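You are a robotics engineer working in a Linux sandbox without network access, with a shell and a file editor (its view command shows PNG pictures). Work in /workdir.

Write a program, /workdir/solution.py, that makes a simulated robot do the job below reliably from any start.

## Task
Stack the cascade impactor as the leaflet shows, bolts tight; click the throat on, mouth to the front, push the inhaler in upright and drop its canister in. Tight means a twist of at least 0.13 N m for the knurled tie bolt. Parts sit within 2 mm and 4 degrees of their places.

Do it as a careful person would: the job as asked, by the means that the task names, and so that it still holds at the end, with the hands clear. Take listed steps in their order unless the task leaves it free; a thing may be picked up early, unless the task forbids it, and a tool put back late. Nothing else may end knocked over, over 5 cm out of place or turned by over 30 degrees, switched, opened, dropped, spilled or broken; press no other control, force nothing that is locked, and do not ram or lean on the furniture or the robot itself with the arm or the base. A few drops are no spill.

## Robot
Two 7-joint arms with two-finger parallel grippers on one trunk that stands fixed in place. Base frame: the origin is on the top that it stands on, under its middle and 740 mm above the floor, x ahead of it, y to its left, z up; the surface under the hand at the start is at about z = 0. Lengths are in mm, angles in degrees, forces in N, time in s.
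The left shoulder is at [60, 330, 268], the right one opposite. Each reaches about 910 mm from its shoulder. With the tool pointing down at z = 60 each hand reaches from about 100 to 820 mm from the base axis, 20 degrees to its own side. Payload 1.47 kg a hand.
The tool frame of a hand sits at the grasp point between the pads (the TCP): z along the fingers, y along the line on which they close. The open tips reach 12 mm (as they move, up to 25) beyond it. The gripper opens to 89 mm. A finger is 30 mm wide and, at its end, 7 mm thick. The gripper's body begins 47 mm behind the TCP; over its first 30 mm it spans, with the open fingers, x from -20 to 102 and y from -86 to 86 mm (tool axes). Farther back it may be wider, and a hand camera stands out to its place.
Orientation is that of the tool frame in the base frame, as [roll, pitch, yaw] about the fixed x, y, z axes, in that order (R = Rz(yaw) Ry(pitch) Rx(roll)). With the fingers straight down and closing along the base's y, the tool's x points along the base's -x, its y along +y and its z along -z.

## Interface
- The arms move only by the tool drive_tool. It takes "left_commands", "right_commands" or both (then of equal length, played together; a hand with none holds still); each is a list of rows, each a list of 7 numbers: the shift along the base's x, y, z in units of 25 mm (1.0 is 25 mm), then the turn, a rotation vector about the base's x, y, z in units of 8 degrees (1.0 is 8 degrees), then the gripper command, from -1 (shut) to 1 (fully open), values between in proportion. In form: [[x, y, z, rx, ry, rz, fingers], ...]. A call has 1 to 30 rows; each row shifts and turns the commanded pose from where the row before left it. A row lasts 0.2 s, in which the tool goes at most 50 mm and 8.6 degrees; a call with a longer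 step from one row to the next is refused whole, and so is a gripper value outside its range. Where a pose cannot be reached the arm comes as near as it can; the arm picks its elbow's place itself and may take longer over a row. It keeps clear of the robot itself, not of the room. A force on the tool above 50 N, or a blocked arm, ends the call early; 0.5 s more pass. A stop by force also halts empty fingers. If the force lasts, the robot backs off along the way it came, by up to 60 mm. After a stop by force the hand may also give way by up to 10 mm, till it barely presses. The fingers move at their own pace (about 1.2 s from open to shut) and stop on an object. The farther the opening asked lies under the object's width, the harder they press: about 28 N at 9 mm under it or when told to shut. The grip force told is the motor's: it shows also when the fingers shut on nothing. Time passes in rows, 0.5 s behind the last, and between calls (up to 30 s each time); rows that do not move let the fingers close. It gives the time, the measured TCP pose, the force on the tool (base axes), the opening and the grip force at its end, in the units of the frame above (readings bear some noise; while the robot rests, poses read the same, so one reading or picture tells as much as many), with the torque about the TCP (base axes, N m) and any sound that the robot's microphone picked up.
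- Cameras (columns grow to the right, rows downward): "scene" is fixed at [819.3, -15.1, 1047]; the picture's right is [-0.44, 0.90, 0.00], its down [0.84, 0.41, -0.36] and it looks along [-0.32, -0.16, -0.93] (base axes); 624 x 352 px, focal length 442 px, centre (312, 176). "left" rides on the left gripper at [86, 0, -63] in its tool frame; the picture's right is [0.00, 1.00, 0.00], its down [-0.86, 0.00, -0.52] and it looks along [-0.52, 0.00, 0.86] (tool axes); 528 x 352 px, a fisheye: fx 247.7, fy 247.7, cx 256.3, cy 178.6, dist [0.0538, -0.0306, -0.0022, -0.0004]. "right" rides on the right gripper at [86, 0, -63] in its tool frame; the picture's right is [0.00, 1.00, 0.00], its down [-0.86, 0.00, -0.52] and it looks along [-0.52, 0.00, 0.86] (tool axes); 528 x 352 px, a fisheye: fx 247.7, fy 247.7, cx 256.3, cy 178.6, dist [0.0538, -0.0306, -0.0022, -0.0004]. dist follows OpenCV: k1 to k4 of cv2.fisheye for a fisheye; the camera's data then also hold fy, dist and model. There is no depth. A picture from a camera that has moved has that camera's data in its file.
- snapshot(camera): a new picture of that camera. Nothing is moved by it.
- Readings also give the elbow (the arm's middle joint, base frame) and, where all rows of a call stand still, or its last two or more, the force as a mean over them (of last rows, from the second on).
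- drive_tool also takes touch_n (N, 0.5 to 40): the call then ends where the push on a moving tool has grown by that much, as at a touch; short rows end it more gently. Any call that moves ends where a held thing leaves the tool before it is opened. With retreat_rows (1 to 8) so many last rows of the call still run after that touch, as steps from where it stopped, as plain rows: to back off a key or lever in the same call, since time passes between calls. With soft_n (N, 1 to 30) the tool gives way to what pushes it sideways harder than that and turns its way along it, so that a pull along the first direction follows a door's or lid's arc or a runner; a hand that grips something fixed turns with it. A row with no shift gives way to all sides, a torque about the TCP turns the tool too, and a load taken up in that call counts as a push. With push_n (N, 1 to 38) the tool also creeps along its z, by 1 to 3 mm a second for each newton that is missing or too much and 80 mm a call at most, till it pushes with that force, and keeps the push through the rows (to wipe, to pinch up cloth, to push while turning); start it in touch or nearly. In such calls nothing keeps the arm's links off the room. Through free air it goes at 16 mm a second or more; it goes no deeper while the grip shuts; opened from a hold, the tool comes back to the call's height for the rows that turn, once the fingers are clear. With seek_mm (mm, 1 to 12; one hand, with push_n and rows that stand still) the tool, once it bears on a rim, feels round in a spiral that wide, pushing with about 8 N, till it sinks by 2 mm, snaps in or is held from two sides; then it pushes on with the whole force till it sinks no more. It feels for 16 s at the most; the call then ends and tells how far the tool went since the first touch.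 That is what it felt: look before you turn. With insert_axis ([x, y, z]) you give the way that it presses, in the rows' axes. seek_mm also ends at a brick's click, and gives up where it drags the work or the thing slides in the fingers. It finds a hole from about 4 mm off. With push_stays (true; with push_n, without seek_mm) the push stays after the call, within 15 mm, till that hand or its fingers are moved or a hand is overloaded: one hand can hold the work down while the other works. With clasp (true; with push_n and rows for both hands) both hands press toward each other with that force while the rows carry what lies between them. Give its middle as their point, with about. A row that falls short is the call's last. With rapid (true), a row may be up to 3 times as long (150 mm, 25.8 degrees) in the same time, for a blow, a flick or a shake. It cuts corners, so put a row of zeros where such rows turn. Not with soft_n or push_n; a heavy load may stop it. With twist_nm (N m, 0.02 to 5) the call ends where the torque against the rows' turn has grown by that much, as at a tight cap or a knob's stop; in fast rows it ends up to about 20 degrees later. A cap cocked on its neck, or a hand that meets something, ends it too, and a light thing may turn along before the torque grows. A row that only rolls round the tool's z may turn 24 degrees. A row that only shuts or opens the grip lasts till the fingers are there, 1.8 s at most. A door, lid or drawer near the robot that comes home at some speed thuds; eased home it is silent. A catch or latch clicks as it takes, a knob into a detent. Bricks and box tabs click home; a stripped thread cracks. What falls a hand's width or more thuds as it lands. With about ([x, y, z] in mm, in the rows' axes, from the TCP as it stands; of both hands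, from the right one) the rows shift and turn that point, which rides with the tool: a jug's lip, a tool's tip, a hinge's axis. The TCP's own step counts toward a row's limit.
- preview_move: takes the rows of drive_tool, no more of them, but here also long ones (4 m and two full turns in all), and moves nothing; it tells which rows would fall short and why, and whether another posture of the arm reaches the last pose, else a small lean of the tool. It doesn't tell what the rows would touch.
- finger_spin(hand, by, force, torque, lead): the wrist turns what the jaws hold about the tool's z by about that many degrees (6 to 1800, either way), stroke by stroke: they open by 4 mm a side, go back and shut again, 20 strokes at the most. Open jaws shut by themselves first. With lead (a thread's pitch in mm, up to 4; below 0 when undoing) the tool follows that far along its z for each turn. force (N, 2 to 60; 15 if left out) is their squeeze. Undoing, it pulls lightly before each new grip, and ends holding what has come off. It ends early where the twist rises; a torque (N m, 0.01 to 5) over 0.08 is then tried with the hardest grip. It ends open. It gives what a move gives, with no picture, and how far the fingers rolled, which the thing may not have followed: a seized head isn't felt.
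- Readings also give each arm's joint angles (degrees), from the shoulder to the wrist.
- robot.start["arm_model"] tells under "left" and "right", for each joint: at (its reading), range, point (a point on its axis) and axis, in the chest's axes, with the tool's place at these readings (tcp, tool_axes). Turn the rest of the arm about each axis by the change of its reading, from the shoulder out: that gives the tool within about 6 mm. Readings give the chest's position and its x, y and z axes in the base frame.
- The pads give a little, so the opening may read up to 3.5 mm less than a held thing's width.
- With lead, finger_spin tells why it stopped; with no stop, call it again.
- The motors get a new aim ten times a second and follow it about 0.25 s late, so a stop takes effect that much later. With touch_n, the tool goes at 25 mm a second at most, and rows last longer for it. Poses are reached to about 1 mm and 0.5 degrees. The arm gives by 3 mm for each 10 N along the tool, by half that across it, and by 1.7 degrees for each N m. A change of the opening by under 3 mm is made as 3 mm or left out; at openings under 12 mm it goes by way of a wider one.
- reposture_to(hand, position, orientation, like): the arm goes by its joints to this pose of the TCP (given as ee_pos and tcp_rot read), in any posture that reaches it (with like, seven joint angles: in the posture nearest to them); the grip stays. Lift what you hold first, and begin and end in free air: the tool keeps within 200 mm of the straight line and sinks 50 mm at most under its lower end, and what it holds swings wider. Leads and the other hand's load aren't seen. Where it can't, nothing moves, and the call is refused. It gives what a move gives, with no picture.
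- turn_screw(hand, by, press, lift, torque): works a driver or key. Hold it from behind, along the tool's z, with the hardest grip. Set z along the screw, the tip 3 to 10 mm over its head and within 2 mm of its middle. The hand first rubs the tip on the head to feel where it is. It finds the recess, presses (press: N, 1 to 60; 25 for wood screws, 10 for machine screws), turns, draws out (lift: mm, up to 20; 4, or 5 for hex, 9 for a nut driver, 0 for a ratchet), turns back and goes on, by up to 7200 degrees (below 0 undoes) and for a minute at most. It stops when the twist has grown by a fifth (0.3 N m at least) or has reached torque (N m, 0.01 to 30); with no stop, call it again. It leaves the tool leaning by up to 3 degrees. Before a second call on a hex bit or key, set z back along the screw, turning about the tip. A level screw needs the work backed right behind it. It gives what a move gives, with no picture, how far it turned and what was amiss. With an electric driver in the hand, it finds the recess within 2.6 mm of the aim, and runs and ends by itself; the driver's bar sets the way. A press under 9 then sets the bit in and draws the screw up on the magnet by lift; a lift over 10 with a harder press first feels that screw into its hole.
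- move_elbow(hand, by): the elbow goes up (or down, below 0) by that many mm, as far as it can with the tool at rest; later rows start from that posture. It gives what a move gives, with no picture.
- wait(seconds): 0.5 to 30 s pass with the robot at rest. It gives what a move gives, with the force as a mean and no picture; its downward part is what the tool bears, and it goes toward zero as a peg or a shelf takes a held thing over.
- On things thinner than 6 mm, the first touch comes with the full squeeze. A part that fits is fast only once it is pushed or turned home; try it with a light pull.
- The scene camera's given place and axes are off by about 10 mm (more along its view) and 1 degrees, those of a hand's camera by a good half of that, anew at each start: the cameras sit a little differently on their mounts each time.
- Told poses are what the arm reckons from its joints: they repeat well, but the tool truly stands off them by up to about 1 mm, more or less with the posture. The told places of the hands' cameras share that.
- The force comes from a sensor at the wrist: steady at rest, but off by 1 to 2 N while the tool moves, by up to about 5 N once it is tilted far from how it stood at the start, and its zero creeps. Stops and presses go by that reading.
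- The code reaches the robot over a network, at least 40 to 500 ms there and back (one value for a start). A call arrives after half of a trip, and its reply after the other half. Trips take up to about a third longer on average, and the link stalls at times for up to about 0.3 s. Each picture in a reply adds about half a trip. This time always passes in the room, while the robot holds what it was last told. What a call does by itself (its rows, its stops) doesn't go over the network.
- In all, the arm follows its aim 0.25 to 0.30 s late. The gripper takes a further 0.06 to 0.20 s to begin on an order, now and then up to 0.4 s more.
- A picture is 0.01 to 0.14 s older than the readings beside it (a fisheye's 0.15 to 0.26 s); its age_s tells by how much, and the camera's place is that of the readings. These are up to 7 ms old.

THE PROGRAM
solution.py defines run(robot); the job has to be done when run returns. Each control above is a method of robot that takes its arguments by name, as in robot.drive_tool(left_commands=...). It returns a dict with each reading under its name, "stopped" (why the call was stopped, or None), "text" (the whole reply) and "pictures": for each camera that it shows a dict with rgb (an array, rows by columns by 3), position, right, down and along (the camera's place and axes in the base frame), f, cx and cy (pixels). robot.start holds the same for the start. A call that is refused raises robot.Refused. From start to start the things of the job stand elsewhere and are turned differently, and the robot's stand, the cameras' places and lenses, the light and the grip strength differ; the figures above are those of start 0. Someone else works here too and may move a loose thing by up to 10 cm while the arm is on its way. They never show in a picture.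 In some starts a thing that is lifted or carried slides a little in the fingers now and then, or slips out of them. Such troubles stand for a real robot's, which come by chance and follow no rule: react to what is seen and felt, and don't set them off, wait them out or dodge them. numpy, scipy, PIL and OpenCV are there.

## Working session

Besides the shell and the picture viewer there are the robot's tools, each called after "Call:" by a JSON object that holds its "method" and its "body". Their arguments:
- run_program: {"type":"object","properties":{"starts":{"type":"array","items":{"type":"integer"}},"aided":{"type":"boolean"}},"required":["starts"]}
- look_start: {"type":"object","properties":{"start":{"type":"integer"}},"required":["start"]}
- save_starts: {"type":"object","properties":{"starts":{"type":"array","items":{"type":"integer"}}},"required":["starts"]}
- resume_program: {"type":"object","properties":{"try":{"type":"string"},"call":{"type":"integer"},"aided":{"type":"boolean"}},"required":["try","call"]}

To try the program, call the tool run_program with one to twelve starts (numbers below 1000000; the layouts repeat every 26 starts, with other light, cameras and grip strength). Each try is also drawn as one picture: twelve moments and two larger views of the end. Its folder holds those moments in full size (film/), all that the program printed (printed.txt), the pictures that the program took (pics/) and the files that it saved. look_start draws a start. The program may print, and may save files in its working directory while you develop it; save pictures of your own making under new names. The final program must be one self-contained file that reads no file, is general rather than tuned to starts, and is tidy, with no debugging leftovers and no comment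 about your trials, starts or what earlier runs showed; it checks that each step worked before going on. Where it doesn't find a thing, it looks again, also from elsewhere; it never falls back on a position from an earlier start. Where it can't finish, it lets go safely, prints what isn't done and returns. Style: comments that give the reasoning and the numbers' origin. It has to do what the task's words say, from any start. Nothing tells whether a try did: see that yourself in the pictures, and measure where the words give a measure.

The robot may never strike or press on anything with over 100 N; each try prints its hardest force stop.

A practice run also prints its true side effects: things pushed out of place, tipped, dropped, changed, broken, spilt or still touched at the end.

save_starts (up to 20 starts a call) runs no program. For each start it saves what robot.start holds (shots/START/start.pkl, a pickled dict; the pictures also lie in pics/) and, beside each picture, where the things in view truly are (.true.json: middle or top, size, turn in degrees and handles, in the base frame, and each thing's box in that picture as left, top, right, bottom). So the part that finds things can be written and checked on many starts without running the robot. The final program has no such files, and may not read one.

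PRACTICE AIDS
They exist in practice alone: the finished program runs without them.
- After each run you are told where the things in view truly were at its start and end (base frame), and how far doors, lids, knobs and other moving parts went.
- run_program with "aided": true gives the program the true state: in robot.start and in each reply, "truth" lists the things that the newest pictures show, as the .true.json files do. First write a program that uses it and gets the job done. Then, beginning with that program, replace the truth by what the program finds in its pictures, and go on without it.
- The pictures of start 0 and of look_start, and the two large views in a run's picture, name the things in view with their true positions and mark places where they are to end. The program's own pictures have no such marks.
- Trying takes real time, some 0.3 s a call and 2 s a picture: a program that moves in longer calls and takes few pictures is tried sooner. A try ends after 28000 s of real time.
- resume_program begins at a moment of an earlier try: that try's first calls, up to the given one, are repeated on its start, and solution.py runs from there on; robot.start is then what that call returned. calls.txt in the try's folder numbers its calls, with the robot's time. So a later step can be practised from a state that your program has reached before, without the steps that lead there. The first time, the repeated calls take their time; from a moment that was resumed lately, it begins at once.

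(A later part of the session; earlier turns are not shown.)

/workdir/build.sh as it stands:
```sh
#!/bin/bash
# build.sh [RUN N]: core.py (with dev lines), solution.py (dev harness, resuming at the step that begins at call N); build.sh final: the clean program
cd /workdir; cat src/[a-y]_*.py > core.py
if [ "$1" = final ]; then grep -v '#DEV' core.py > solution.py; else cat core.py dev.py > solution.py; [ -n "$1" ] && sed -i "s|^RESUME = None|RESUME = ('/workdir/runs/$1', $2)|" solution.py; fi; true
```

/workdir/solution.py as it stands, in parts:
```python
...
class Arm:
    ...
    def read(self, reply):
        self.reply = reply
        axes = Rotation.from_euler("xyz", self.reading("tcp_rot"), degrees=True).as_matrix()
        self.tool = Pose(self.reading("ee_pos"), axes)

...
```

```bash
cd /workdir && cat src/h_handling.py
```

```text
# ---------------------------------------------------------------------------
# Taking a part and bringing it to its seat
# ---------------------------------------------------------------------------

def awkwardness(arm, tool, width, relief):
    """What it costs to have the tool there and on its way there: crowding by other things, an arm
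    that is nearly straight, folded or at the mast, and a wrist that is nearly straight or at the
    end of its roll (175 degrees)."""
    lean = lean_of(tool.axes)
    righted = Pose(tool.place + 70 * UP, attitude(tool.yaw, np.clip(lean, -25, 25)))
    spans, bends, rolls = np.abs([arm.posture(pose) for pose in (tool, righted)]).T
    spare, span, bend, roll = REACH - max(spans), min(spans), min(bends), max(rolls)
    hull = tool.point(hand_hull(width + 12))
    links = np.linspace(arm.shoulder, tool.point(WRIST), 20)  # they are 110 mm thick
    room = min(np.hypot(*hull.T[:2]).min(), np.hypot(*links.T[:2]).min() - 55) - MAST_RADIUS
    if spare < 14 or span < 190 or room < 0 or bend < 15 or roll > 164:
        return math.inf
    wants = np.clip([(35 - spare) / 10, (280 - span) / 20, (25 - room) / 5, (35 - bend) / 5,
                     (roll / 110) ** 2], 0, None)
    return relief.crowding(hull) + wants @ wants


class Handling(Bench):
    def plan(self, part, seat):
        """Chooses an arm and a grasp, and where the part goes: to its seat (None) or, if it has
        fallen, to a free place first. There it stands up, or is a quarter turn nearer to it."""
        def to_seat(arm, grasp):
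            if LEAST_LEAN <= wrap(grasp.slant) <= MOST_LEAN and abs(grasp.axes[2, 1]) < 0.01:
                yield (wrap(grasp.slant) / 12) ** 2, seat.poses_for(part, grasp), True

        def aside(arm, grasp):
            if part.kind.stand:  # it cannot stand by itself
                yield from to_seat(arm, grasp)
            for lean in wrap(grasp.slant + np.arange(0, 360, 90)):
                if LEAST_LEAN <= lean <= MOST_LEAN:
                    rest = Thing(part.shape, Pose(np.zeros(3), attitude(0, lean) @ grasp.axes.T))
                    rest.place = -at_height(rest.middle, rest.corners[:, 2].min())
                    turns = round(rest.tilt / 90)
                    toll = 60 * turns + 90 * (turns >= round(part.tilt / 90))
                    toll += 30 * bool(part.kind.stand) + ((lean - 15) / 20) ** 2
                    if turns or part.kind is not BOLT_KIND:  # a throat only tips onto its mouth
                        yield toll, (place @ rest for place in places[arm]), False

        choice = part.standing and self.choose(part, part.standing_grasps(), to_seat)
        if not choice:
            places = {arm: self.free_places(arm, part) for arm in self.arms}
            choice = self.choose(part, part.fallen_grasps(), aside)
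        if not choice:
            raise Trouble(f"neither hand can take the {part.kind.name} to its place")
        arm, grasp, goal, seated = choice
        seat.spin = goal.yaw - seat.host.yaw
        return arm, grasp, None if seated else goal

    def choose(self, part, grasps, goals):
        """The least awkward arm, grasp and goal; `goals` offers lots of them with a toll each."""
        here, there = Relief(self.things()), Relief(self.things(without=part))
        takings, least, choice = [], 300, None
        for grasp, arm in itertools.product(grasps, self.arms):
            tool = part @ grasp
            cost = grasp.toll + awkwardness(arm, tool, grasp.width, here)
            cost += sum(max(0, 40 - gap(tool, mishap)) for mishap in self.mishaps)
            takings.append((cost + (0 if arm is part.finder else 6), arm, grasp))
        for cost, arm, grasp in sorted(takings, key=lambda taking: taking[0]):
            for toll, poses, seated in goals(arm, grasp) if cost < least else ():
                for pose in poses if cost + toll < least else ():
                    total = cost + toll + awkwardness(arm, pose @ grasp, grasp.width, there)
                    if total < least:
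                        least, choice = total, (arm, grasp, pose, seated)
                        info = (arm.side, "toll %.0f take %.0f goal %.0f total %.0f" % (grasp.toll, cost, toll, total), "lean %.0f %.0f" % (lean_of((part @ grasp).axes), lean_of((pose @ grasp).axes)), "roll %.0f %.0f" % (arm.roll(part @ grasp), arm.roll(pose @ grasp)), grasp.width, pose.place, "tilt %.0f %.0f" % (part.tilt, pose.tilt))  #DEV
        trace("plan", part.kind.name, *(info if choice else ()))  #DEV
        return choice

    def free_places(self, arm, part):
        """Some level places, each with a yaw at which the hand can lean far either way. The table
        surely is there between the boards and the trunk."""
        relief, radius = Relief(self.things(without=part)), part.shape.radius + 20
        corners = np.vstack([board.corners for board in self.boards] + [self.trunk.place])
        table = cv2.convexHull(np.float32(corners[:, :2]))
        disc = np.vstack([ring(r, 0).edges[:, :3] for r in np.arange(0, radius, 6)])
        places = []
        for place in lattice(((240, 660), (-500, 340), (0, 0)), 30):
            heights = relief.heights(place + disc)
            if (cv2.pointPolygonTest(table, tuple(place[:2]), True) > radius
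                    and heights.min() == heights.max() <= BOARD_TOP):
                place = at_height(place, heights[0])
                for yaw in range(0, 360, 30):
                    tools = [Pose(place + 35 * UP, attitude(yaw, lean)) for lean in (-30, 60)]
                    cost = sum(awkwardness(arm, tool, 70, relief) for tool in tools)
                    places.append((cost + apart(place, part.place) / 100, upright(place, yaw)))
        return [place for _, place in sorted(places, key=lambda option: option[0])[:8]]

    def see(self, view, part, freedoms, doubt=0):
        """Refines a part's pose by a picture. Returns whether the picture bears it out. Where its
        place is in doubt by some mm, its rings can be mistaken for each other; a poor fit is then
        begun anew from places round about."""
        best, score, sight = None, 0, part.middle - view.eye
        if -sight[2] < 0.3 * length(sight):  # so flat a view tells only where it is sideways
            freedoms = np.array([[*heading(bearing(sight) + 90), 0, 0, 0]])
        for way in [np.zeros(3)] + [doubt * heading(a) for a in range(0, 360, 60) if doubt]:
            if score < 0.75:
                guess = Thing(part.shape, part.shifted(way))
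                agreed = fit([view], guess, freedoms, screens=self.screens(part))
                if agreed > score + 0.05:
                    best, score = guess, agreed
        trace("   see", part.kind.name, best and part.own(best.place), best and wrap(best.yaw - part.yaw), score)  #DEV
        if score > 0.5:
            part.put(best)
        return score > 0.5

    def take(self, arm, part, grasp):
        """Looks at the part from above and from close by, and grips it. Returns whether it is
        held; it may no longer be at its place."""
        def above(height):
            tool = part @ grasp
            away = UP - tool.axes[2, 1] * tool.axes[:, 1]  # along the pads
            return tool.shifted(height * away / away[2])

        self.use(arm).asked = grasp.width + 14
        tips = (part @ grasp).point([[x, 0, tip_reach(grasp.width)] for x in (-15, 15)])[:, 2].min()
        over = part.top - tips  # this far up, the fingers are clear of it
        self.travel(arm, above(max(over + 25, 75 - tips)))
        part.found = self.see(arm.look(), part, part.freedoms, doubt=3)
        if part.found:
            arm.go(above(over + 12))
            part.found = self.see(arm.look(), part, part.freedoms)
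        if part.found:
            arm.go(above(over + 6), within=0.8)
            if not arm.move(above(0), pace=5, touch_n=6) and self.grip(arm, part, grasp):
                # Should it stay behind, the fingers must be off it before they move sideways.
                arm.shift((over + 6) * UP, pace=15)
                return True
            self.mishaps.append(above(0))
            arm.go(above(over + 25), pace=15)
        return False

    def grip(self, arm, part, grasp):
        """Shuts the fingers round the part and measures how it lies in them."""
        arm.set_opening(0)
        trace("   gripped", arm.opening, float(arm.reading("grip_force")), arm.tool.place - (part @ grasp).place)  #DEV
        part.axes = turn((arm.tool.yaw - (part @ grasp).yaw) * UP) @ part.axes  # the pads square it
        # Of a fallen part the fingers may hide most; then the width must do.
        fits = abs(arm.opening - grasp.width) < 2.5
        if not (fits and (self.see(arm.look(), part, SLIDE) or not part.standing)):
            arm.set_opening(grasp.width + 14)
            return False
        arm.held, arm.grip, arm.held_width = part, arm.tool.inverse @ part, arm.opening
        part.origin = Pose(part.place, part.axes)
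        return True

    def carry(self, arm, goal):
        self.travel(arm, goal @ arm.grip.inverse)

    def release(self, arm):
        """Lets go, and goes up till the fingertips are 25 mm over the part."""
        rise = arm.held.top + 25 - arm.tool.point([0, 0, tip_reach(arm.opening)])[2]
        arm.let_go(10)
        arm.shift(rise * UP, pace=15)

    def set_down(self, arm, pose):
        """Lowers the part that is held to a pose, by touch, and lets go."""
        part = arm.held
        drop = 12 + (part.kind.stand.top if part.kind.stand and pose.tilt < 5 else 0)
        self.carry(arm, pose.shifted(drop * UP))
        arm.shift(-(drop + 10) * UP, pace=2, touch_n=4)
        trace("   set down", part.place - pose.place, arm.reading("force"), arm.reading("joint angles"))  #DEV
        self.release(arm)
        part.put(pose)

    def see_stack(self, views, rough=None):
        """Refines the pose of the stack, if the pictures bear it out; the fittings go along. Only
        the base's edges count, so that the errors of the stages' places don't add up."""
        stack = Thing(self.stack.shape, rough or self.stack)
        screens = self.fittings + [arm.held for arm in self.arms if arm.held]
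        score = fit(views, stack, SLIDE_AND_TURN, screens=screens)
        trace("   stack", stack.place[:2], stack.yaw, score)  #DEV
        if score <= 0.5:
            return False
        for fitting in self.fittings:
            fitting.put(stack @ self.stack.inverse @ fitting)
        self.stack.put(stack)
        return True

    def find_stack(self, arm):
        """Looks for the stack from several sides; it stands loose and may have been moved."""
        top = max(thing.top for thing in (self.stack, *self.fittings))
        hanging = length(arm.grip.place) if arm.held else 25
        for rolls in ((-70, 0, 70), (-120, -40, 40, 120)):
            trace("search stack")  #DEV
            views = self.look_around(arm, self.stack.place, max(top + hanging + 20, 180), rolls)
            rough, _ = Ground(views, self.stack.place, 130).find(BASE)
            if self.see_stack(views) or self.see_stack(views, rough):
                return
        raise Trouble("the stack was not found")

    def see_load(self, arm, view):
        """Measures how the part lies in the fingers now. Returns whether it has slid in them."""
        part, tool = arm.held, arm.tool
        before = tool @ arm.grip
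        part.put(before)
        slid = not self.see(view, part, SLIDE) or length(part.place - before.place) > 1.8
        if slid:  # which way it went shows only in its size, so the best of several fits is kept
            guesses = [Thing(part.shape, before.shifted(tool.axes @ way))
                       for way in lattice(((-5, 5), (0, 0), (-5, 5)), 5)]
            scores = [fit([view], guess, SHIFT, screens=self.fittings) for guess in guesses]
            part.put(guesses[np.argmax(scores)])
            trace("   SLID", (part.place - before.place) @ tool.axes, max(scores))  #DEV
        arm.grip = tool.inverse @ part
        return slid

    def see_host(self, view, seat):
        """Refines the pose of what has the seat. The throat hides the stack from over its mouth."""
        seen = seat.host in (self.throat, self.inhaler) or self.see_stack([view])
        if seat.host is self.stack:
            return seen
        return self.see(view, seat.host, SLIDE if seat.host is self.inhaler else SLIDE_AND_TURN)

    def line_up(self, arm, seat):
        """Brings the part in line with its seat. One picture shows both, so the errors of the
        camera's place fall out. If the seat shows poorly, the stack is found from other sides."""
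        for go in range(6):
            view = arm.look()
            if self.see_load(arm, view) and seat.host is self.stack:
                raise Slid  # these seats are so shallow that the height must be known
            if not self.see_host(view, seat) and go < 2:
                self.find_stack(arm)
                self.carry(arm, seat.hover())
            elif length(seat.hover().place - arm.held.place) > 3:
                arm.go(seat.hover() @ arm.grip.inverse, within=1)
            else:
                arm.go(seat.pose(seat.near) @ arm.grip.inverse, within=0.5, pace=10)
                return
        raise Trouble(f"the {arm.held.kind.name} could not be lined up")

    def feel_home(self, arm, seat, force, beyond=3.0):
        """Moves the part along its way till it touches. Returns how far it then is from home."""
        arm.shift(seat.inward * (seat.short_of(arm.held) + beyond), pace=1.5, touch_n=force)
        trace("   felt", seat.host.own(arm.held.place) - seat.place, arm.reading("force"))  #DEV
        return seat.short_of(arm.held)

    def settle(self, arm, seat, force, rows=6):
        """Presses, giving way sideways, so that the seat's bevel centres the part. Returns how
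        far it then is from home."""
        before = arm.tool  #DEV
        arm.stand(rows, push_n=force, soft_n=1, insert_axis=seat.inward.tolist())
        trace("   settled", seat.host.own(arm.held.place) - seat.place, "tool", before.own(arm.tool.place), turn_between(before.axes, arm.tool.axes), arm.reading("force"))  #DEV
        return seat.short_of(arm.held)

    def seat_part(self, arm, seat, insert):
        """A picture doesn't tell well how far along its line of sight a part is. So where the
        part won't go in, it is next taken to lie higher or lower in the fingers."""
        self.carry(arm, seat.hover())
        for change in (0, 0, 1.5, -3, 4.5, -6, 3):
            if change and seat.host is self.stack:
                raise Slid
            sight = arm.grip.place - arm.camera.place
            arm.grip = arm.grip.shifted(change * sight / sight[2])
            self.line_up(arm, seat)
            if insert(arm, seat):
                return
            arm.shift(-seat.inward * (seat.far - seat.short_of(arm.held)), pace=6, soft_n=2)
        raise Trouble(f"the {arm.held.kind.name} does not go home")

    def is_seated(self, arm, part, seat):
        """Whether a picture shows the part at rest in its seat."""
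        view = arm.look()
        self.see_host(view, seat)
        part.put(seat.rest())
        seen = self.see(view, part, SLIDE_AND_TURN if part in (self.cone, self.throat) else SLIDE)
        trace("   seated", seat.host.own(part.place) - seat.place)  #DEV
        return seen

    def bring(self, part, seat, insert):
        """One go at bringing a part to its seat. Returns whether it is there."""
        arm, grasp, aside = self.plan(part, seat)
        try:
            if not self.take(arm, part, grasp):
                return False
            if aside:
                self.set_down(arm, aside)
            else:
                try:
                    self.seat_part(arm, seat, insert)
                except Slid:
                    print(f"The {part.kind.name} is set down, to be taken anew.")
                    self.set_down(arm, part.origin)
                    return False
                self.release(arm)
                if self.is_seated(arm, part, seat):
                    return True
        except Lost:
            print(f"The {part.kind.name} has slipped out of the fingers.")
            arm.set_opening(grasp.width + 10)
        part.found = False
        return False

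    def install(self, part, seat, insert):
        """Takes a part to its seat and has `insert` put it in; looks for it anew where need be."""
        for _ in range(12):
            if not part.found:
                self.search(part, seat)
            if seat.has(part) or self.bring(part, seat, insert):
                self.loose.remove(part)
                return
        raise Trouble(f"the {part.kind.name} is not in its place")

    def let_go_safely(self):
        """Puts back what a hand still holds, or else lowers it onto what is under it."""
        for arm in self.arms:
            with contextlib.suppress(Trouble, Lost, self.robot.Refused):
                if arm.held:
                    self.set_down(arm, arm.held.origin)
            with contextlib.suppress(Trouble, Lost, self.robot.Refused):
                if arm.held:
                    arm.shift(-arm.held.place[2] * UP, pace=5, touch_n=4)
                arm.let_go(8)
                arm.shift(60 * UP, pace=15)
```

```bash
cd /workdir && cat src/i_job.py
```

```text
# ---------------------------------------------------------------------------
# The job
# ---------------------------------------------------------------------------

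# Heights over the table, found by touch.
CONE_LEVEL = FIRST_LEVEL + 6 * STAGE_RISE
EAR_TOP = CONE_LEVEL + 14
BOLT_REST = 49.0    # a bolt's tip, as it stands on the thread in its post
BOLT_DOWN = 43.0    # and once its head is on the ear; the pitch is 1 mm
THROAT_LEVEL = 147.3

# The cone's neck stands close by a bolt's head: at this height of the TCP and this opening the
# fingers roll round the head and clear the neck by about 2 mm.
SPIN_HEIGHT = 181.3
SPIN_OPENING = 27.5
TIGHT = 0.13  # N m, as the task asks

# From the throat's back to the front of an inhaler that is home, as the gripper reads it; and the
# TCP's place for that in the throat's frame, high enough to clear the canister by 7 mm.
PINCH_WIDTH = 79.5
PINCH_PLACE = np.array([24.7, 0, 54.7])


class Job(Handling):
    def steps(self):
        """The leaflet's steps, in its order."""
        yield "find the parts", self.survey
        for number, stage in enumerate(self.stages):
            level, name = FIRST_LEVEL + number * STAGE_RISE, stage.kind.name
            if number:
                yield f"put a cup under the {name}", lambda: self.stack_up(self.next_cup(), level)
            else:
                yield "put the filter on the base", lambda: self.stack_up(self.filter, level)
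            yield f"stack the {name}", lambda: self.stack_up(stage, level)
        yield "put the cone on", lambda: self.stack_up(self.cone, CONE_LEVEL)
        yield "put the bolts in", self.put_bolts_in
        yield "tighten the bolts", self.tighten_bolts
        yield "click the throat on", self.fit_throat
        yield "push the inhaler in", self.fit_inhaler
        yield "drop the canister in", self.fit_canister
        yield "set the inhaler home and straight", self.square_inhaler
        yield "take the hands away", self.clear_hands

    def next_cup(self):
        """The cups are all alike; they are taken from right to left."""
        return min((cup for cup in self.cups if cup in self.loose), key=lambda cup: cup.place[1])

    def stack_up(self, part, level):
        def insert(arm, seat):
            # The arm drifts by half a millimetre as it comes down, so the aim is mended on the way.
            stopped = any(arm.move(seat.pose(out) @ arm.grip.inverse, pace=1.5, touch_n=4)
                          for out in (4.5, 1.5))
            short = seat.short_of(part) if stopped else self.feel_home(arm, seat, 4)
            # A part that stays on the seat's rim stands 2.5 to 3 mm high.
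            return short < 1.2 or short < 4.5 and self.settle(arm, seat, 5) < 1.5

        # The lowest parts are lined up from above the posts.
        self.install(part, Seat(self.stack, level * UP, max(22, 60 - level), 8), insert)
        if part is self.cone:  # the plays of the stages add up, so it is kept track of by itself
            part.axes = turn(wrap(part.yaw - self.stack.yaw, 180) * UP) @ self.stack.axes
            self.fittings.append(part)
        else:
            self.stack.shape += part.shape.body.moved(z=level)

    def put_bolts_in(self):
        for bolt, side in zip(sorted(self.bolts, key=lambda bolt: -length(bolt.place)), (-1, 1)):
            self.put_bolt_in(bolt, side)

    def put_bolt_in(self, bolt, side):
        def insert(arm, seat):
            # Through the cone's ear first; then toward the post, and the loose cone goes along.
            arm.shift(-18 * UP, pace=2, touch_n=2)
            if seat.short_of(bolt) > ear - 8:
                return False
            over_post = self.stack.point([0, side * POST_Y, BOLT_REST + 12])
            arm.shift(over_post - bolt.place, pace=5, touch_n=5)
            self.cone.put(self.stack @ upright(CONE_LEVEL * UP))
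            return self.feel_home(arm, seat, 3, beyond=6) < 8 and self.settle(arm, seat, 3) < 4.5

        ear = EAR_TOP - BOLT_REST
        place = [0, side * POST_Y, BOLT_REST - CONE_LEVEL]
        self.install(bolt, Seat(self.cone, place, ear + 11, ear + 5, facing=-90 * side), insert)
        self.fittings.append(bolt)

    def see_head(self, bolt):
        """Measures where a bolt's head is, and returns the arm, which is then over it. Pictures
        from opposite sides give its middle free of the camera's errors. The fingers stand on
        either side of it, neither toward the cone's neck."""
        arm = self.use(self.nearest_arm(self.stack.place))
        arm.asked, height = SPIN_OPENING, SPIN_HEIGHT + 32
        for _ in range(3):
            outward, views = arm.outward_yaw(bolt.place), []
            roll = np.clip((self.stack.yaw + 90 - outward) % 180, 25, 155)
            for yaw in (outward + roll - 180, outward + roll):
                self.travel(arm, Pose(at_height(bolt.place, height), attitude(yaw)))
                views.append(arm.look())
            self.see_stack(views)
            post = [0, math.copysign(POST_Y, self.stack.own(bolt.place)[1]), 0]
            heads = [Thing(BOLT_HEAD, self.stack @ upright(post + way))  # a loose bolt may lean
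                     for way in lattice(((-4, 4), (-4, 4), (BOLT_DOWN, BOLT_REST)), 6)]
            scores = [fit(views, head, SHIFT, (6, 4, 3, 2, 1.5)) for head in heads]
            trace("   head", self.stack.own(heads[np.argmax(scores)].place), max(scores), roll)  #DEV
            if max(scores) > 0.65:
                bolt.put(heads[np.argmax(scores)])
                return arm
            self.find_stack(arm)
        raise Trouble("a bolt's head was not found")

    def reach_round(self, arm, bolt):
        """Lowers the open fingers round the head that they stand over."""
        goal = Pose(at_height(bolt.place, SPIN_HEIGHT), attitude(arm.tool.yaw))
        for _ in range(3):
            arm.go(goal.shifted(18 * UP), within=0.6)
            if not arm.move(goal, pace=4, touch_n=4):
                return
        raise Trouble("the fingers do not get round a bolt's head")

    def wind_back(self, arm):
        """Opens, and rolls anticlockwise to where the wrist has room for a stroke."""
        arm.set_opening(SPIN_OPENING)
        angle = 135 - arm.roll_now()
        count = max(1, math.ceil(abs(angle) / 22.5))
        righting = turn_between(arm.tool.axes, attitude(arm.tool.yaw))
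        rise = SPIN_HEIGHT - arm.tool.place[2]
        arm.drive([[0, 0, rise, *righting]] + [[0, 0, 0, 0, 0, angle / count]] * count)

    def leave(self, arm):
        arm.set_opening(SPIN_OPENING)
        arm.shift(25 * UP, pace=12)

    def spin(self, arm, angle):
        """Turns the head in strokes. The grip is light, so that the head can sink in it, and the
        hand gives way sideways, so that it doesn't drag the base about."""
        while True:
            stroke = min(angle, arm.roll_now() + 135)
            count = math.ceil(stroke / 22.5)
            arm.asked = BOLT_KIND.width - 4.8
            rows = [np.zeros(6)] * 2 + [[0, 0, 0, 0, 0, -stroke / count]] * count
            angle -= stroke
            if arm.drive(rows, twist_nm=0.12, soft_n=2) or angle < 20:
                return
            self.wind_back(arm)

    def run_down(self, bolt):
        """Spins a bolt down till its head is just short of the ear. One that went on alone would
        lever the cone up on the other side, and lift the other bolt off its thread."""
        for _ in range(4):
            arm = self.see_head(bolt)
            if bolt.place[2] < BOLT_DOWN + 2:
                return
            # While it stands on the thread, its height is known better than the pictures tell.
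            height = BOLT_REST if bolt.place[2] > BOLT_REST - 1.5 else bolt.place[2]
            self.reach_round(arm, bolt)
            self.spin(arm, 360 * (height - BOLT_DOWN - 0.5))
            self.leave(arm)
        raise Trouble("a bolt does not take its thread")

    def tighten(self, bolt, wanted):
        """Turns on with the hardest grip till the head bears that twist, and returns what it has
        borne. The twist is read twice at rest: while the bolt still gives, it dies away there."""
        arm = self.see_head(bolt)
        self.reach_round(arm, bolt)
        borne = 0
        for stroke in range(8):
            self.wind_back(arm)
            zero = np.mean([arm.twist() for _ in range(3)])
            arm.asked = 0
            arm.stand(3, soft_n=2)
            seen = []  #DEV
            # The twist comes and goes with the head's eight flats, so readings are taken in threes.
            for angle in (15, 15, 15, 45, 15, 15, 90, 15, 15):
                arm.drive([[0, 0, 0, 0, 0, -5]] * (angle // 5))
                twist = arm.twist() - zero
                seen.append(twist)  #DEV
                if twist > max(borne, min(wanted, TIGHT)):
                    borne = max(borne, min(twist, arm.twist() - zero))
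                if borne >= wanted:
                    break
            trace("   twists", np.array(seen), borne, arm.reading("force"), float(arm.reading("grip_force")))  #DEV
            # The fingers slip on the head at about 0.2 N m; weak ones may not get that far.
            if borne >= wanted or borne > TIGHT and stroke > 4:
                break
        self.leave(arm)
        return borne

    def tighten_bolts(self):
        """By turns, so that the cone stays level; the last round shows that both still hold."""
        for bolt in self.bolts:
            self.run_down(bolt)
        for wanted in (0.07, 0.17, 0.17):
            borne = [self.tighten(bolt, wanted) for bolt in self.bolts]
        print("The bolts bear", " and ".join(f"{twist:.2f}" for twist in borne), "N m.")
        if min(borne) < TIGHT:
            raise Trouble("a bolt does not get tight")

    def push_home(self, arm):
        """Pushes down harder and harder till the throat's catch takes, at about 20 N."""
        for force in (10, 18, 23, 28):
            if not arm.clicked:
                arm.stand(8, push_n=force, soft_n=2, insert_axis=[0, 0, -1])
                trace("   pushed", force, arm.tool.place, arm.reading("force"))  #DEV

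    def hover_over_throat(self, opening, place, twist):
        """Takes the TCP to a place in the throat's frame, by way of a look from above it. Returns
        the arm."""
        arm, throat = self.use(self.nearest_arm(self.stack.place)), self.throat
        arm.asked, outward = opening, arm.outward_yaw(throat.place) - throat.yaw
        hover = Pose(place, attitude(outward + wrap(twist - outward, 180)))
        for _ in range(3):
            self.travel(arm, (throat @ hover).shifted(15 * UP))
            if self.see_host(arm.look(), self.inhaler_seat()):
                arm.go(throat @ hover, within=1)
                return arm
            self.find_stack(arm)
        raise Trouble("the throat was not found on the stack")

    def press_throat(self):
        """Presses on the throat's top with the shut fingertips, right over its bore."""
        arm = self.hover_over_throat(0, (THROAT.top + tip_reach(0) + 10) * UP, 0)
        if arm.shift(-14 * UP, pace=2, touch_n=3):
            self.push_home(arm)
        arm.shift(45 * UP, pace=15)

    def fit_throat(self):
        def insert(arm, seat):
            # The cone has a degree of play on the bolts; the front is the base's.
            seat.spin = wrap(self.stack.yaw - self.cone.yaw)
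            arm.go(seat.pose(seat.near) @ arm.grip.inverse, within=0.5)
            # Its bore narrows 9 mm short of home.
            if self.feel_home(arm, seat, 4) > 14 or self.settle(arm, seat, 5, rows=12) > 6:
                return False
            self.push_home(arm)
            return True

        for arm in self.arms:
            arm.clicked = False
        self.install(self.throat, Seat(self.cone, (THROAT_LEVEL - CONE_LEVEL) * UP, 26, 20), insert)
        self.fittings.append(self.throat)
        presses = 0
        while not any(arm.clicked for arm in self.arms):  # it can give between the pads
            if presses == 3:
                raise Trouble("the throat does not click home")
            self.press_throat()
            presses += 1

    def inhaler_seat(self):
        """The play in the throat's mouth lets the inhaler sag by 3 degrees."""
        sag = Pose([0.2, 0, -0.6], turn([0, 3, 0]))
        return Seat(self.throat, [49.8, 0, 23.4], 26, 18, way=[1, 0, 0], sag=sag)

    def fit_inhaler(self):
        def insert(arm, seat):
            # It slides in easily, but it takes time: over 4 N at this height would tip the stack.
            short, before = seat.near, math.inf
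            while 1 < short < before - 1:
                short, before = self.settle(arm, seat, 3, rows=20), short
            return short < 4

        seat = self.inhaler_seat()
        self.install(self.inhaler, seat, insert)
        # Behind the canister, the rim's faint outer edge could be mistaken for the opening's.
        self.inhaler.shape = INHALER_TUBE + MOUTHPIECE.body
        self.fittings.append(self.inhaler)
        if apart(self.inhaler.place, seat.rest().place) > 1:
            self.square_inhaler()

    def fit_canister(self):
        def insert(arm, seat):
            # It is let go 3 mm over its seat, before the fingers meet the inhaler's rim.
            short = self.feel_home(arm, seat, 3, beyond=-3)
            if 38 < short < 46 and self.settle(arm, seat, 2, rows=3) < 38:
                short = self.feel_home(arm, seat, 3, beyond=-3)
            return short < 15

        self.install(self.canister, Seat(self.inhaler, 15 * UP, 51, 46), insert)
        self.fittings.append(self.canister)

    def pinch_inhaler(self):
        """Presses the inhaler right home, with the other finger behind the throat so that the
        stack bears nothing. The fingers come down on a slant, round the sagging rim."""
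        for _ in range(3):
            arm = self.hover_over_throat(FULL_OPENING, PINCH_PLACE + [6, 0, 60], 90)
            if not arm.move(Pose(self.throat.point(PINCH_PLACE), arm.tool.axes), 4, touch_n=3):
                arm.go(Pose(self.throat.point(PINCH_PLACE), arm.tool.axes), within=0.6)
                arm.set_opening(PINCH_WIDTH - 4.5)  # about 12 N
            trace("   pinched", arm.opening, float(arm.reading("grip_force")), arm.reading("force"))  #DEV
            home = abs(arm.opening - PINCH_WIDTH) < 0.7
            arm.set_opening(FULL_OPENING)
            arm.shift(self.throat.axes @ [4, 0, 60], pace=12)
            if home:
                return
        raise Trouble("the inhaler does not go right home")

    def straighten_inhaler(self):
        """Closes the pads lightly on its sides till it is under 0.5 mm aside, which is 1.3 degrees
        about the mouth. Returns whether it had to be touched."""
        seat = self.inhaler_seat()
        self.inhaler.put(seat.rest())
        arm, grasp, _ = self.plan(self.inhaler, seat)
        self.use(arm).asked = grasp.width + 14
        self.travel(arm, (seat.rest() @ grasp).shifted(75 * UP))
        self.see_host(arm.look(), seat)
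        if arm.move(seat.rest() @ grasp, pace=5, touch_n=3):
            raise Trouble("the fingers do not get round the inhaler")
        for go in range(6):
            seen = self.is_seated(arm, self.inhaler, seat)
            aside = self.throat.own(self.inhaler.place)[1]
            if not seen or abs(aside) < 0.5 or go == 5:
                break
            goal = arm.tool.shifted(-aside * self.throat.axes[:, 1]) if go else seat.rest() @ grasp
            arm.go(goal, within=0.4)
            arm.set_opening(grasp.width - 3)
            arm.set_opening(grasp.width + 14)
        arm.shift(75 * UP, pace=15)
        self.inhaler.put(seat.rest())  # so close a view doesn't tell how far in it is
        if not seen or abs(aside) > 1.5:
            raise Trouble("the inhaler does not sit straight")
        return go > 0

    def square_inhaler(self):
        """It sits loosely, so that any touch may nudge it out or aside."""
        for _ in range(3):
            self.pinch_inhaler()
            if not self.straighten_inhaler():
                return

    def clear_hands(self):
        for arm in self.arms:
            self.park(arm)


def run(robot):
    job = Job(robot)
    steps = job.steps()
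    for name, step in steps:
        trace("STEP", name)  #DEV
        try:
            step()
        except Exception as trouble:  # whatever it is, no hand is to be left holding something
            DEV["over"] = True; trace("TROUBLE", _tb.format_exc()); steps = ()  #DEV
            print(f"Stopped: {trouble}.")
            print("Not done:", "; ".join([name] + [later for later, _ in steps]))
            job.let_go_safely()
            return
    print("The impactor is assembled.")
```

```bash
cd /workdir && ./build.sh final && python3 -m py_compile solution.py && (python3 -m pyflakes solution.py 2>&1 | head); wc solution.py; awk 'length>100{print FILENAME": "FNR": "length}' solution.py; grep -nE 'trace|DEV|pickle|open\(|truth|_tb' solution.py; cat dev.py | head -80
```

```text
python3.13: No module named pyflakes
 2038 12217 99937 solution.py


# ---- development harness (not part of the final program) ----
import pickle as _pickle, os as _os, time as _time, glob as _glob, traceback as _tb
np.set_printoptions(precision=2, suppress=True, linewidth=170)


def trace(*a):
    line = " ".join(("%.2f" % x if isinstance(x, float) else str(x)) for x in a)
    line = "[%d %.0f] " % (REC.n, REC.last["clock"]) + line
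    if REC.robot is None:
        print(line)
    else:
        with open("trace.txt", "a") as f:
            f.write(line + "\n")


def _pack(reply):
    r = dict(reply)
    r["pictures"] = {c: {**p, "rgb": cv2.imencode(".png", p["rgb"])[1]} for c, p in (reply.get("pictures") or {}).items()}
    return r


def _unpack(reply):
    r = dict(reply)
    r["pictures"] = {c: {**p, "rgb": cv2.imdecode(p["rgb"], cv2.IMREAD_COLOR)} for c, p in reply["pictures"].items()}
    return r


def load_log(path):
    out = []
    with open(path, "rb") as f:
        while True:
            try:
                out.append(_pickle.load(f))
            except (EOFError, _pickle.UnpicklingError):
                return out


def _append(path, item):
    with open(path, "ab") as f:
        _pickle.dump(item, f)


class EndOfLog(BaseException):
    pass


class Recorder:
    """Logs all calls. With a robot, `played` is only copied; without one it is played from call `n` on."""

    def __init__(self, robot, played=None, path="log.pkl", n=0):
        self.robot, self.played, self.n, self.path = robot, played or [], n, path
        self.Refused = robot.Refused if robot else ValueError
        self.start = _unpack(self.played[0][2]) if played else robot.start
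        self.last = self.start
        for entry in self.played[:n + 1]:
            self.last = {**self.last, **entry[2]}
            if path:
                _append(path, entry)
        if not played:
            _append(path, ("start", {}, _pack(self.start)))

    def __getattr__(self, name):
        def call(**args):
            self.n += 1
            if self.robot is None:
                if self.n >= len(self.played):
                    raise EndOfLog()
                was, old, reply = self.played[self.n]
                if was != name or [k for k in old if "commands" in k] != [k for k in args if "commands" in k]:
                    print("REPLAY DIFFERS at", self.n, was, list(old), name, list(args))
                    raise EndOfLog()
                reply = _unpack(reply)
            else:
                try:
                    reply = getattr(self.robot, name)(**args)
                except self.Refused as e:
                    trace("REFUSED", name, str(e)[:300])
                    _append(self.path, (name, args, _pack({**self.last, "pictures": {}, "stopped": "refused"})))
```

```bash
cd /workdir && cat > unused.py <<'E'
import ast,re,collections
src=open('solution.py').read()
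t=ast.parse(src)
names=collections.Counter(re.findall(r'[A-Za-z_][A-Za-z_0-9]*', re.sub(r'#.*','',src)))
defs=set()
for n in ast.walk(t):
    if isinstance(n,(ast.FunctionDef,ast.ClassDef)): defs.add(n.name)
    if isinstance(n,ast.Name) and isinstance(n.ctx,ast.Store): defs.add(n.id)
    if isinstance(n,ast.Attribute) and isinstance(n.ctx,ast.Store): defs.add(n.attr)
    if isinstance(n,ast.alias): defs.add(n.asname or n.name)
    if isinstance(n,ast.arg): defs.add(n.arg)
print([d for d in defs if names[d]<2])
# locals stored but never loaded
for f in ast.walk(t):
    if isinstance(f,ast.FunctionDef):
        st={n.id for n in ast.walk(f) if isinstance(n,ast.Name) and isinstance(n.ctx,ast.Store)}
        ld={n.id for n in ast.walk(f) if isinstance(n,ast.Name) and isinstance(n.ctx,ast.Load)}
        u=st-ld-{'_'}
        if u: print(f.name,u)
        import builtins
        glob={n.id for n in ast.walk(t) if isinstance(n,ast.Name) and isinstance(n.ctx,ast.Store)}|defs|set(dir(builtins))
        miss=ld-glob
        if miss: print('MISSING',f.name,miss)
E
python3 unused.py; cp solution.py /tmp/final_a.py; cp -r src /tmp/src_053
```

```text
['__add__', '__matmul__']
cuboid {'roundings'}
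MISSING run {'trouble'}
```

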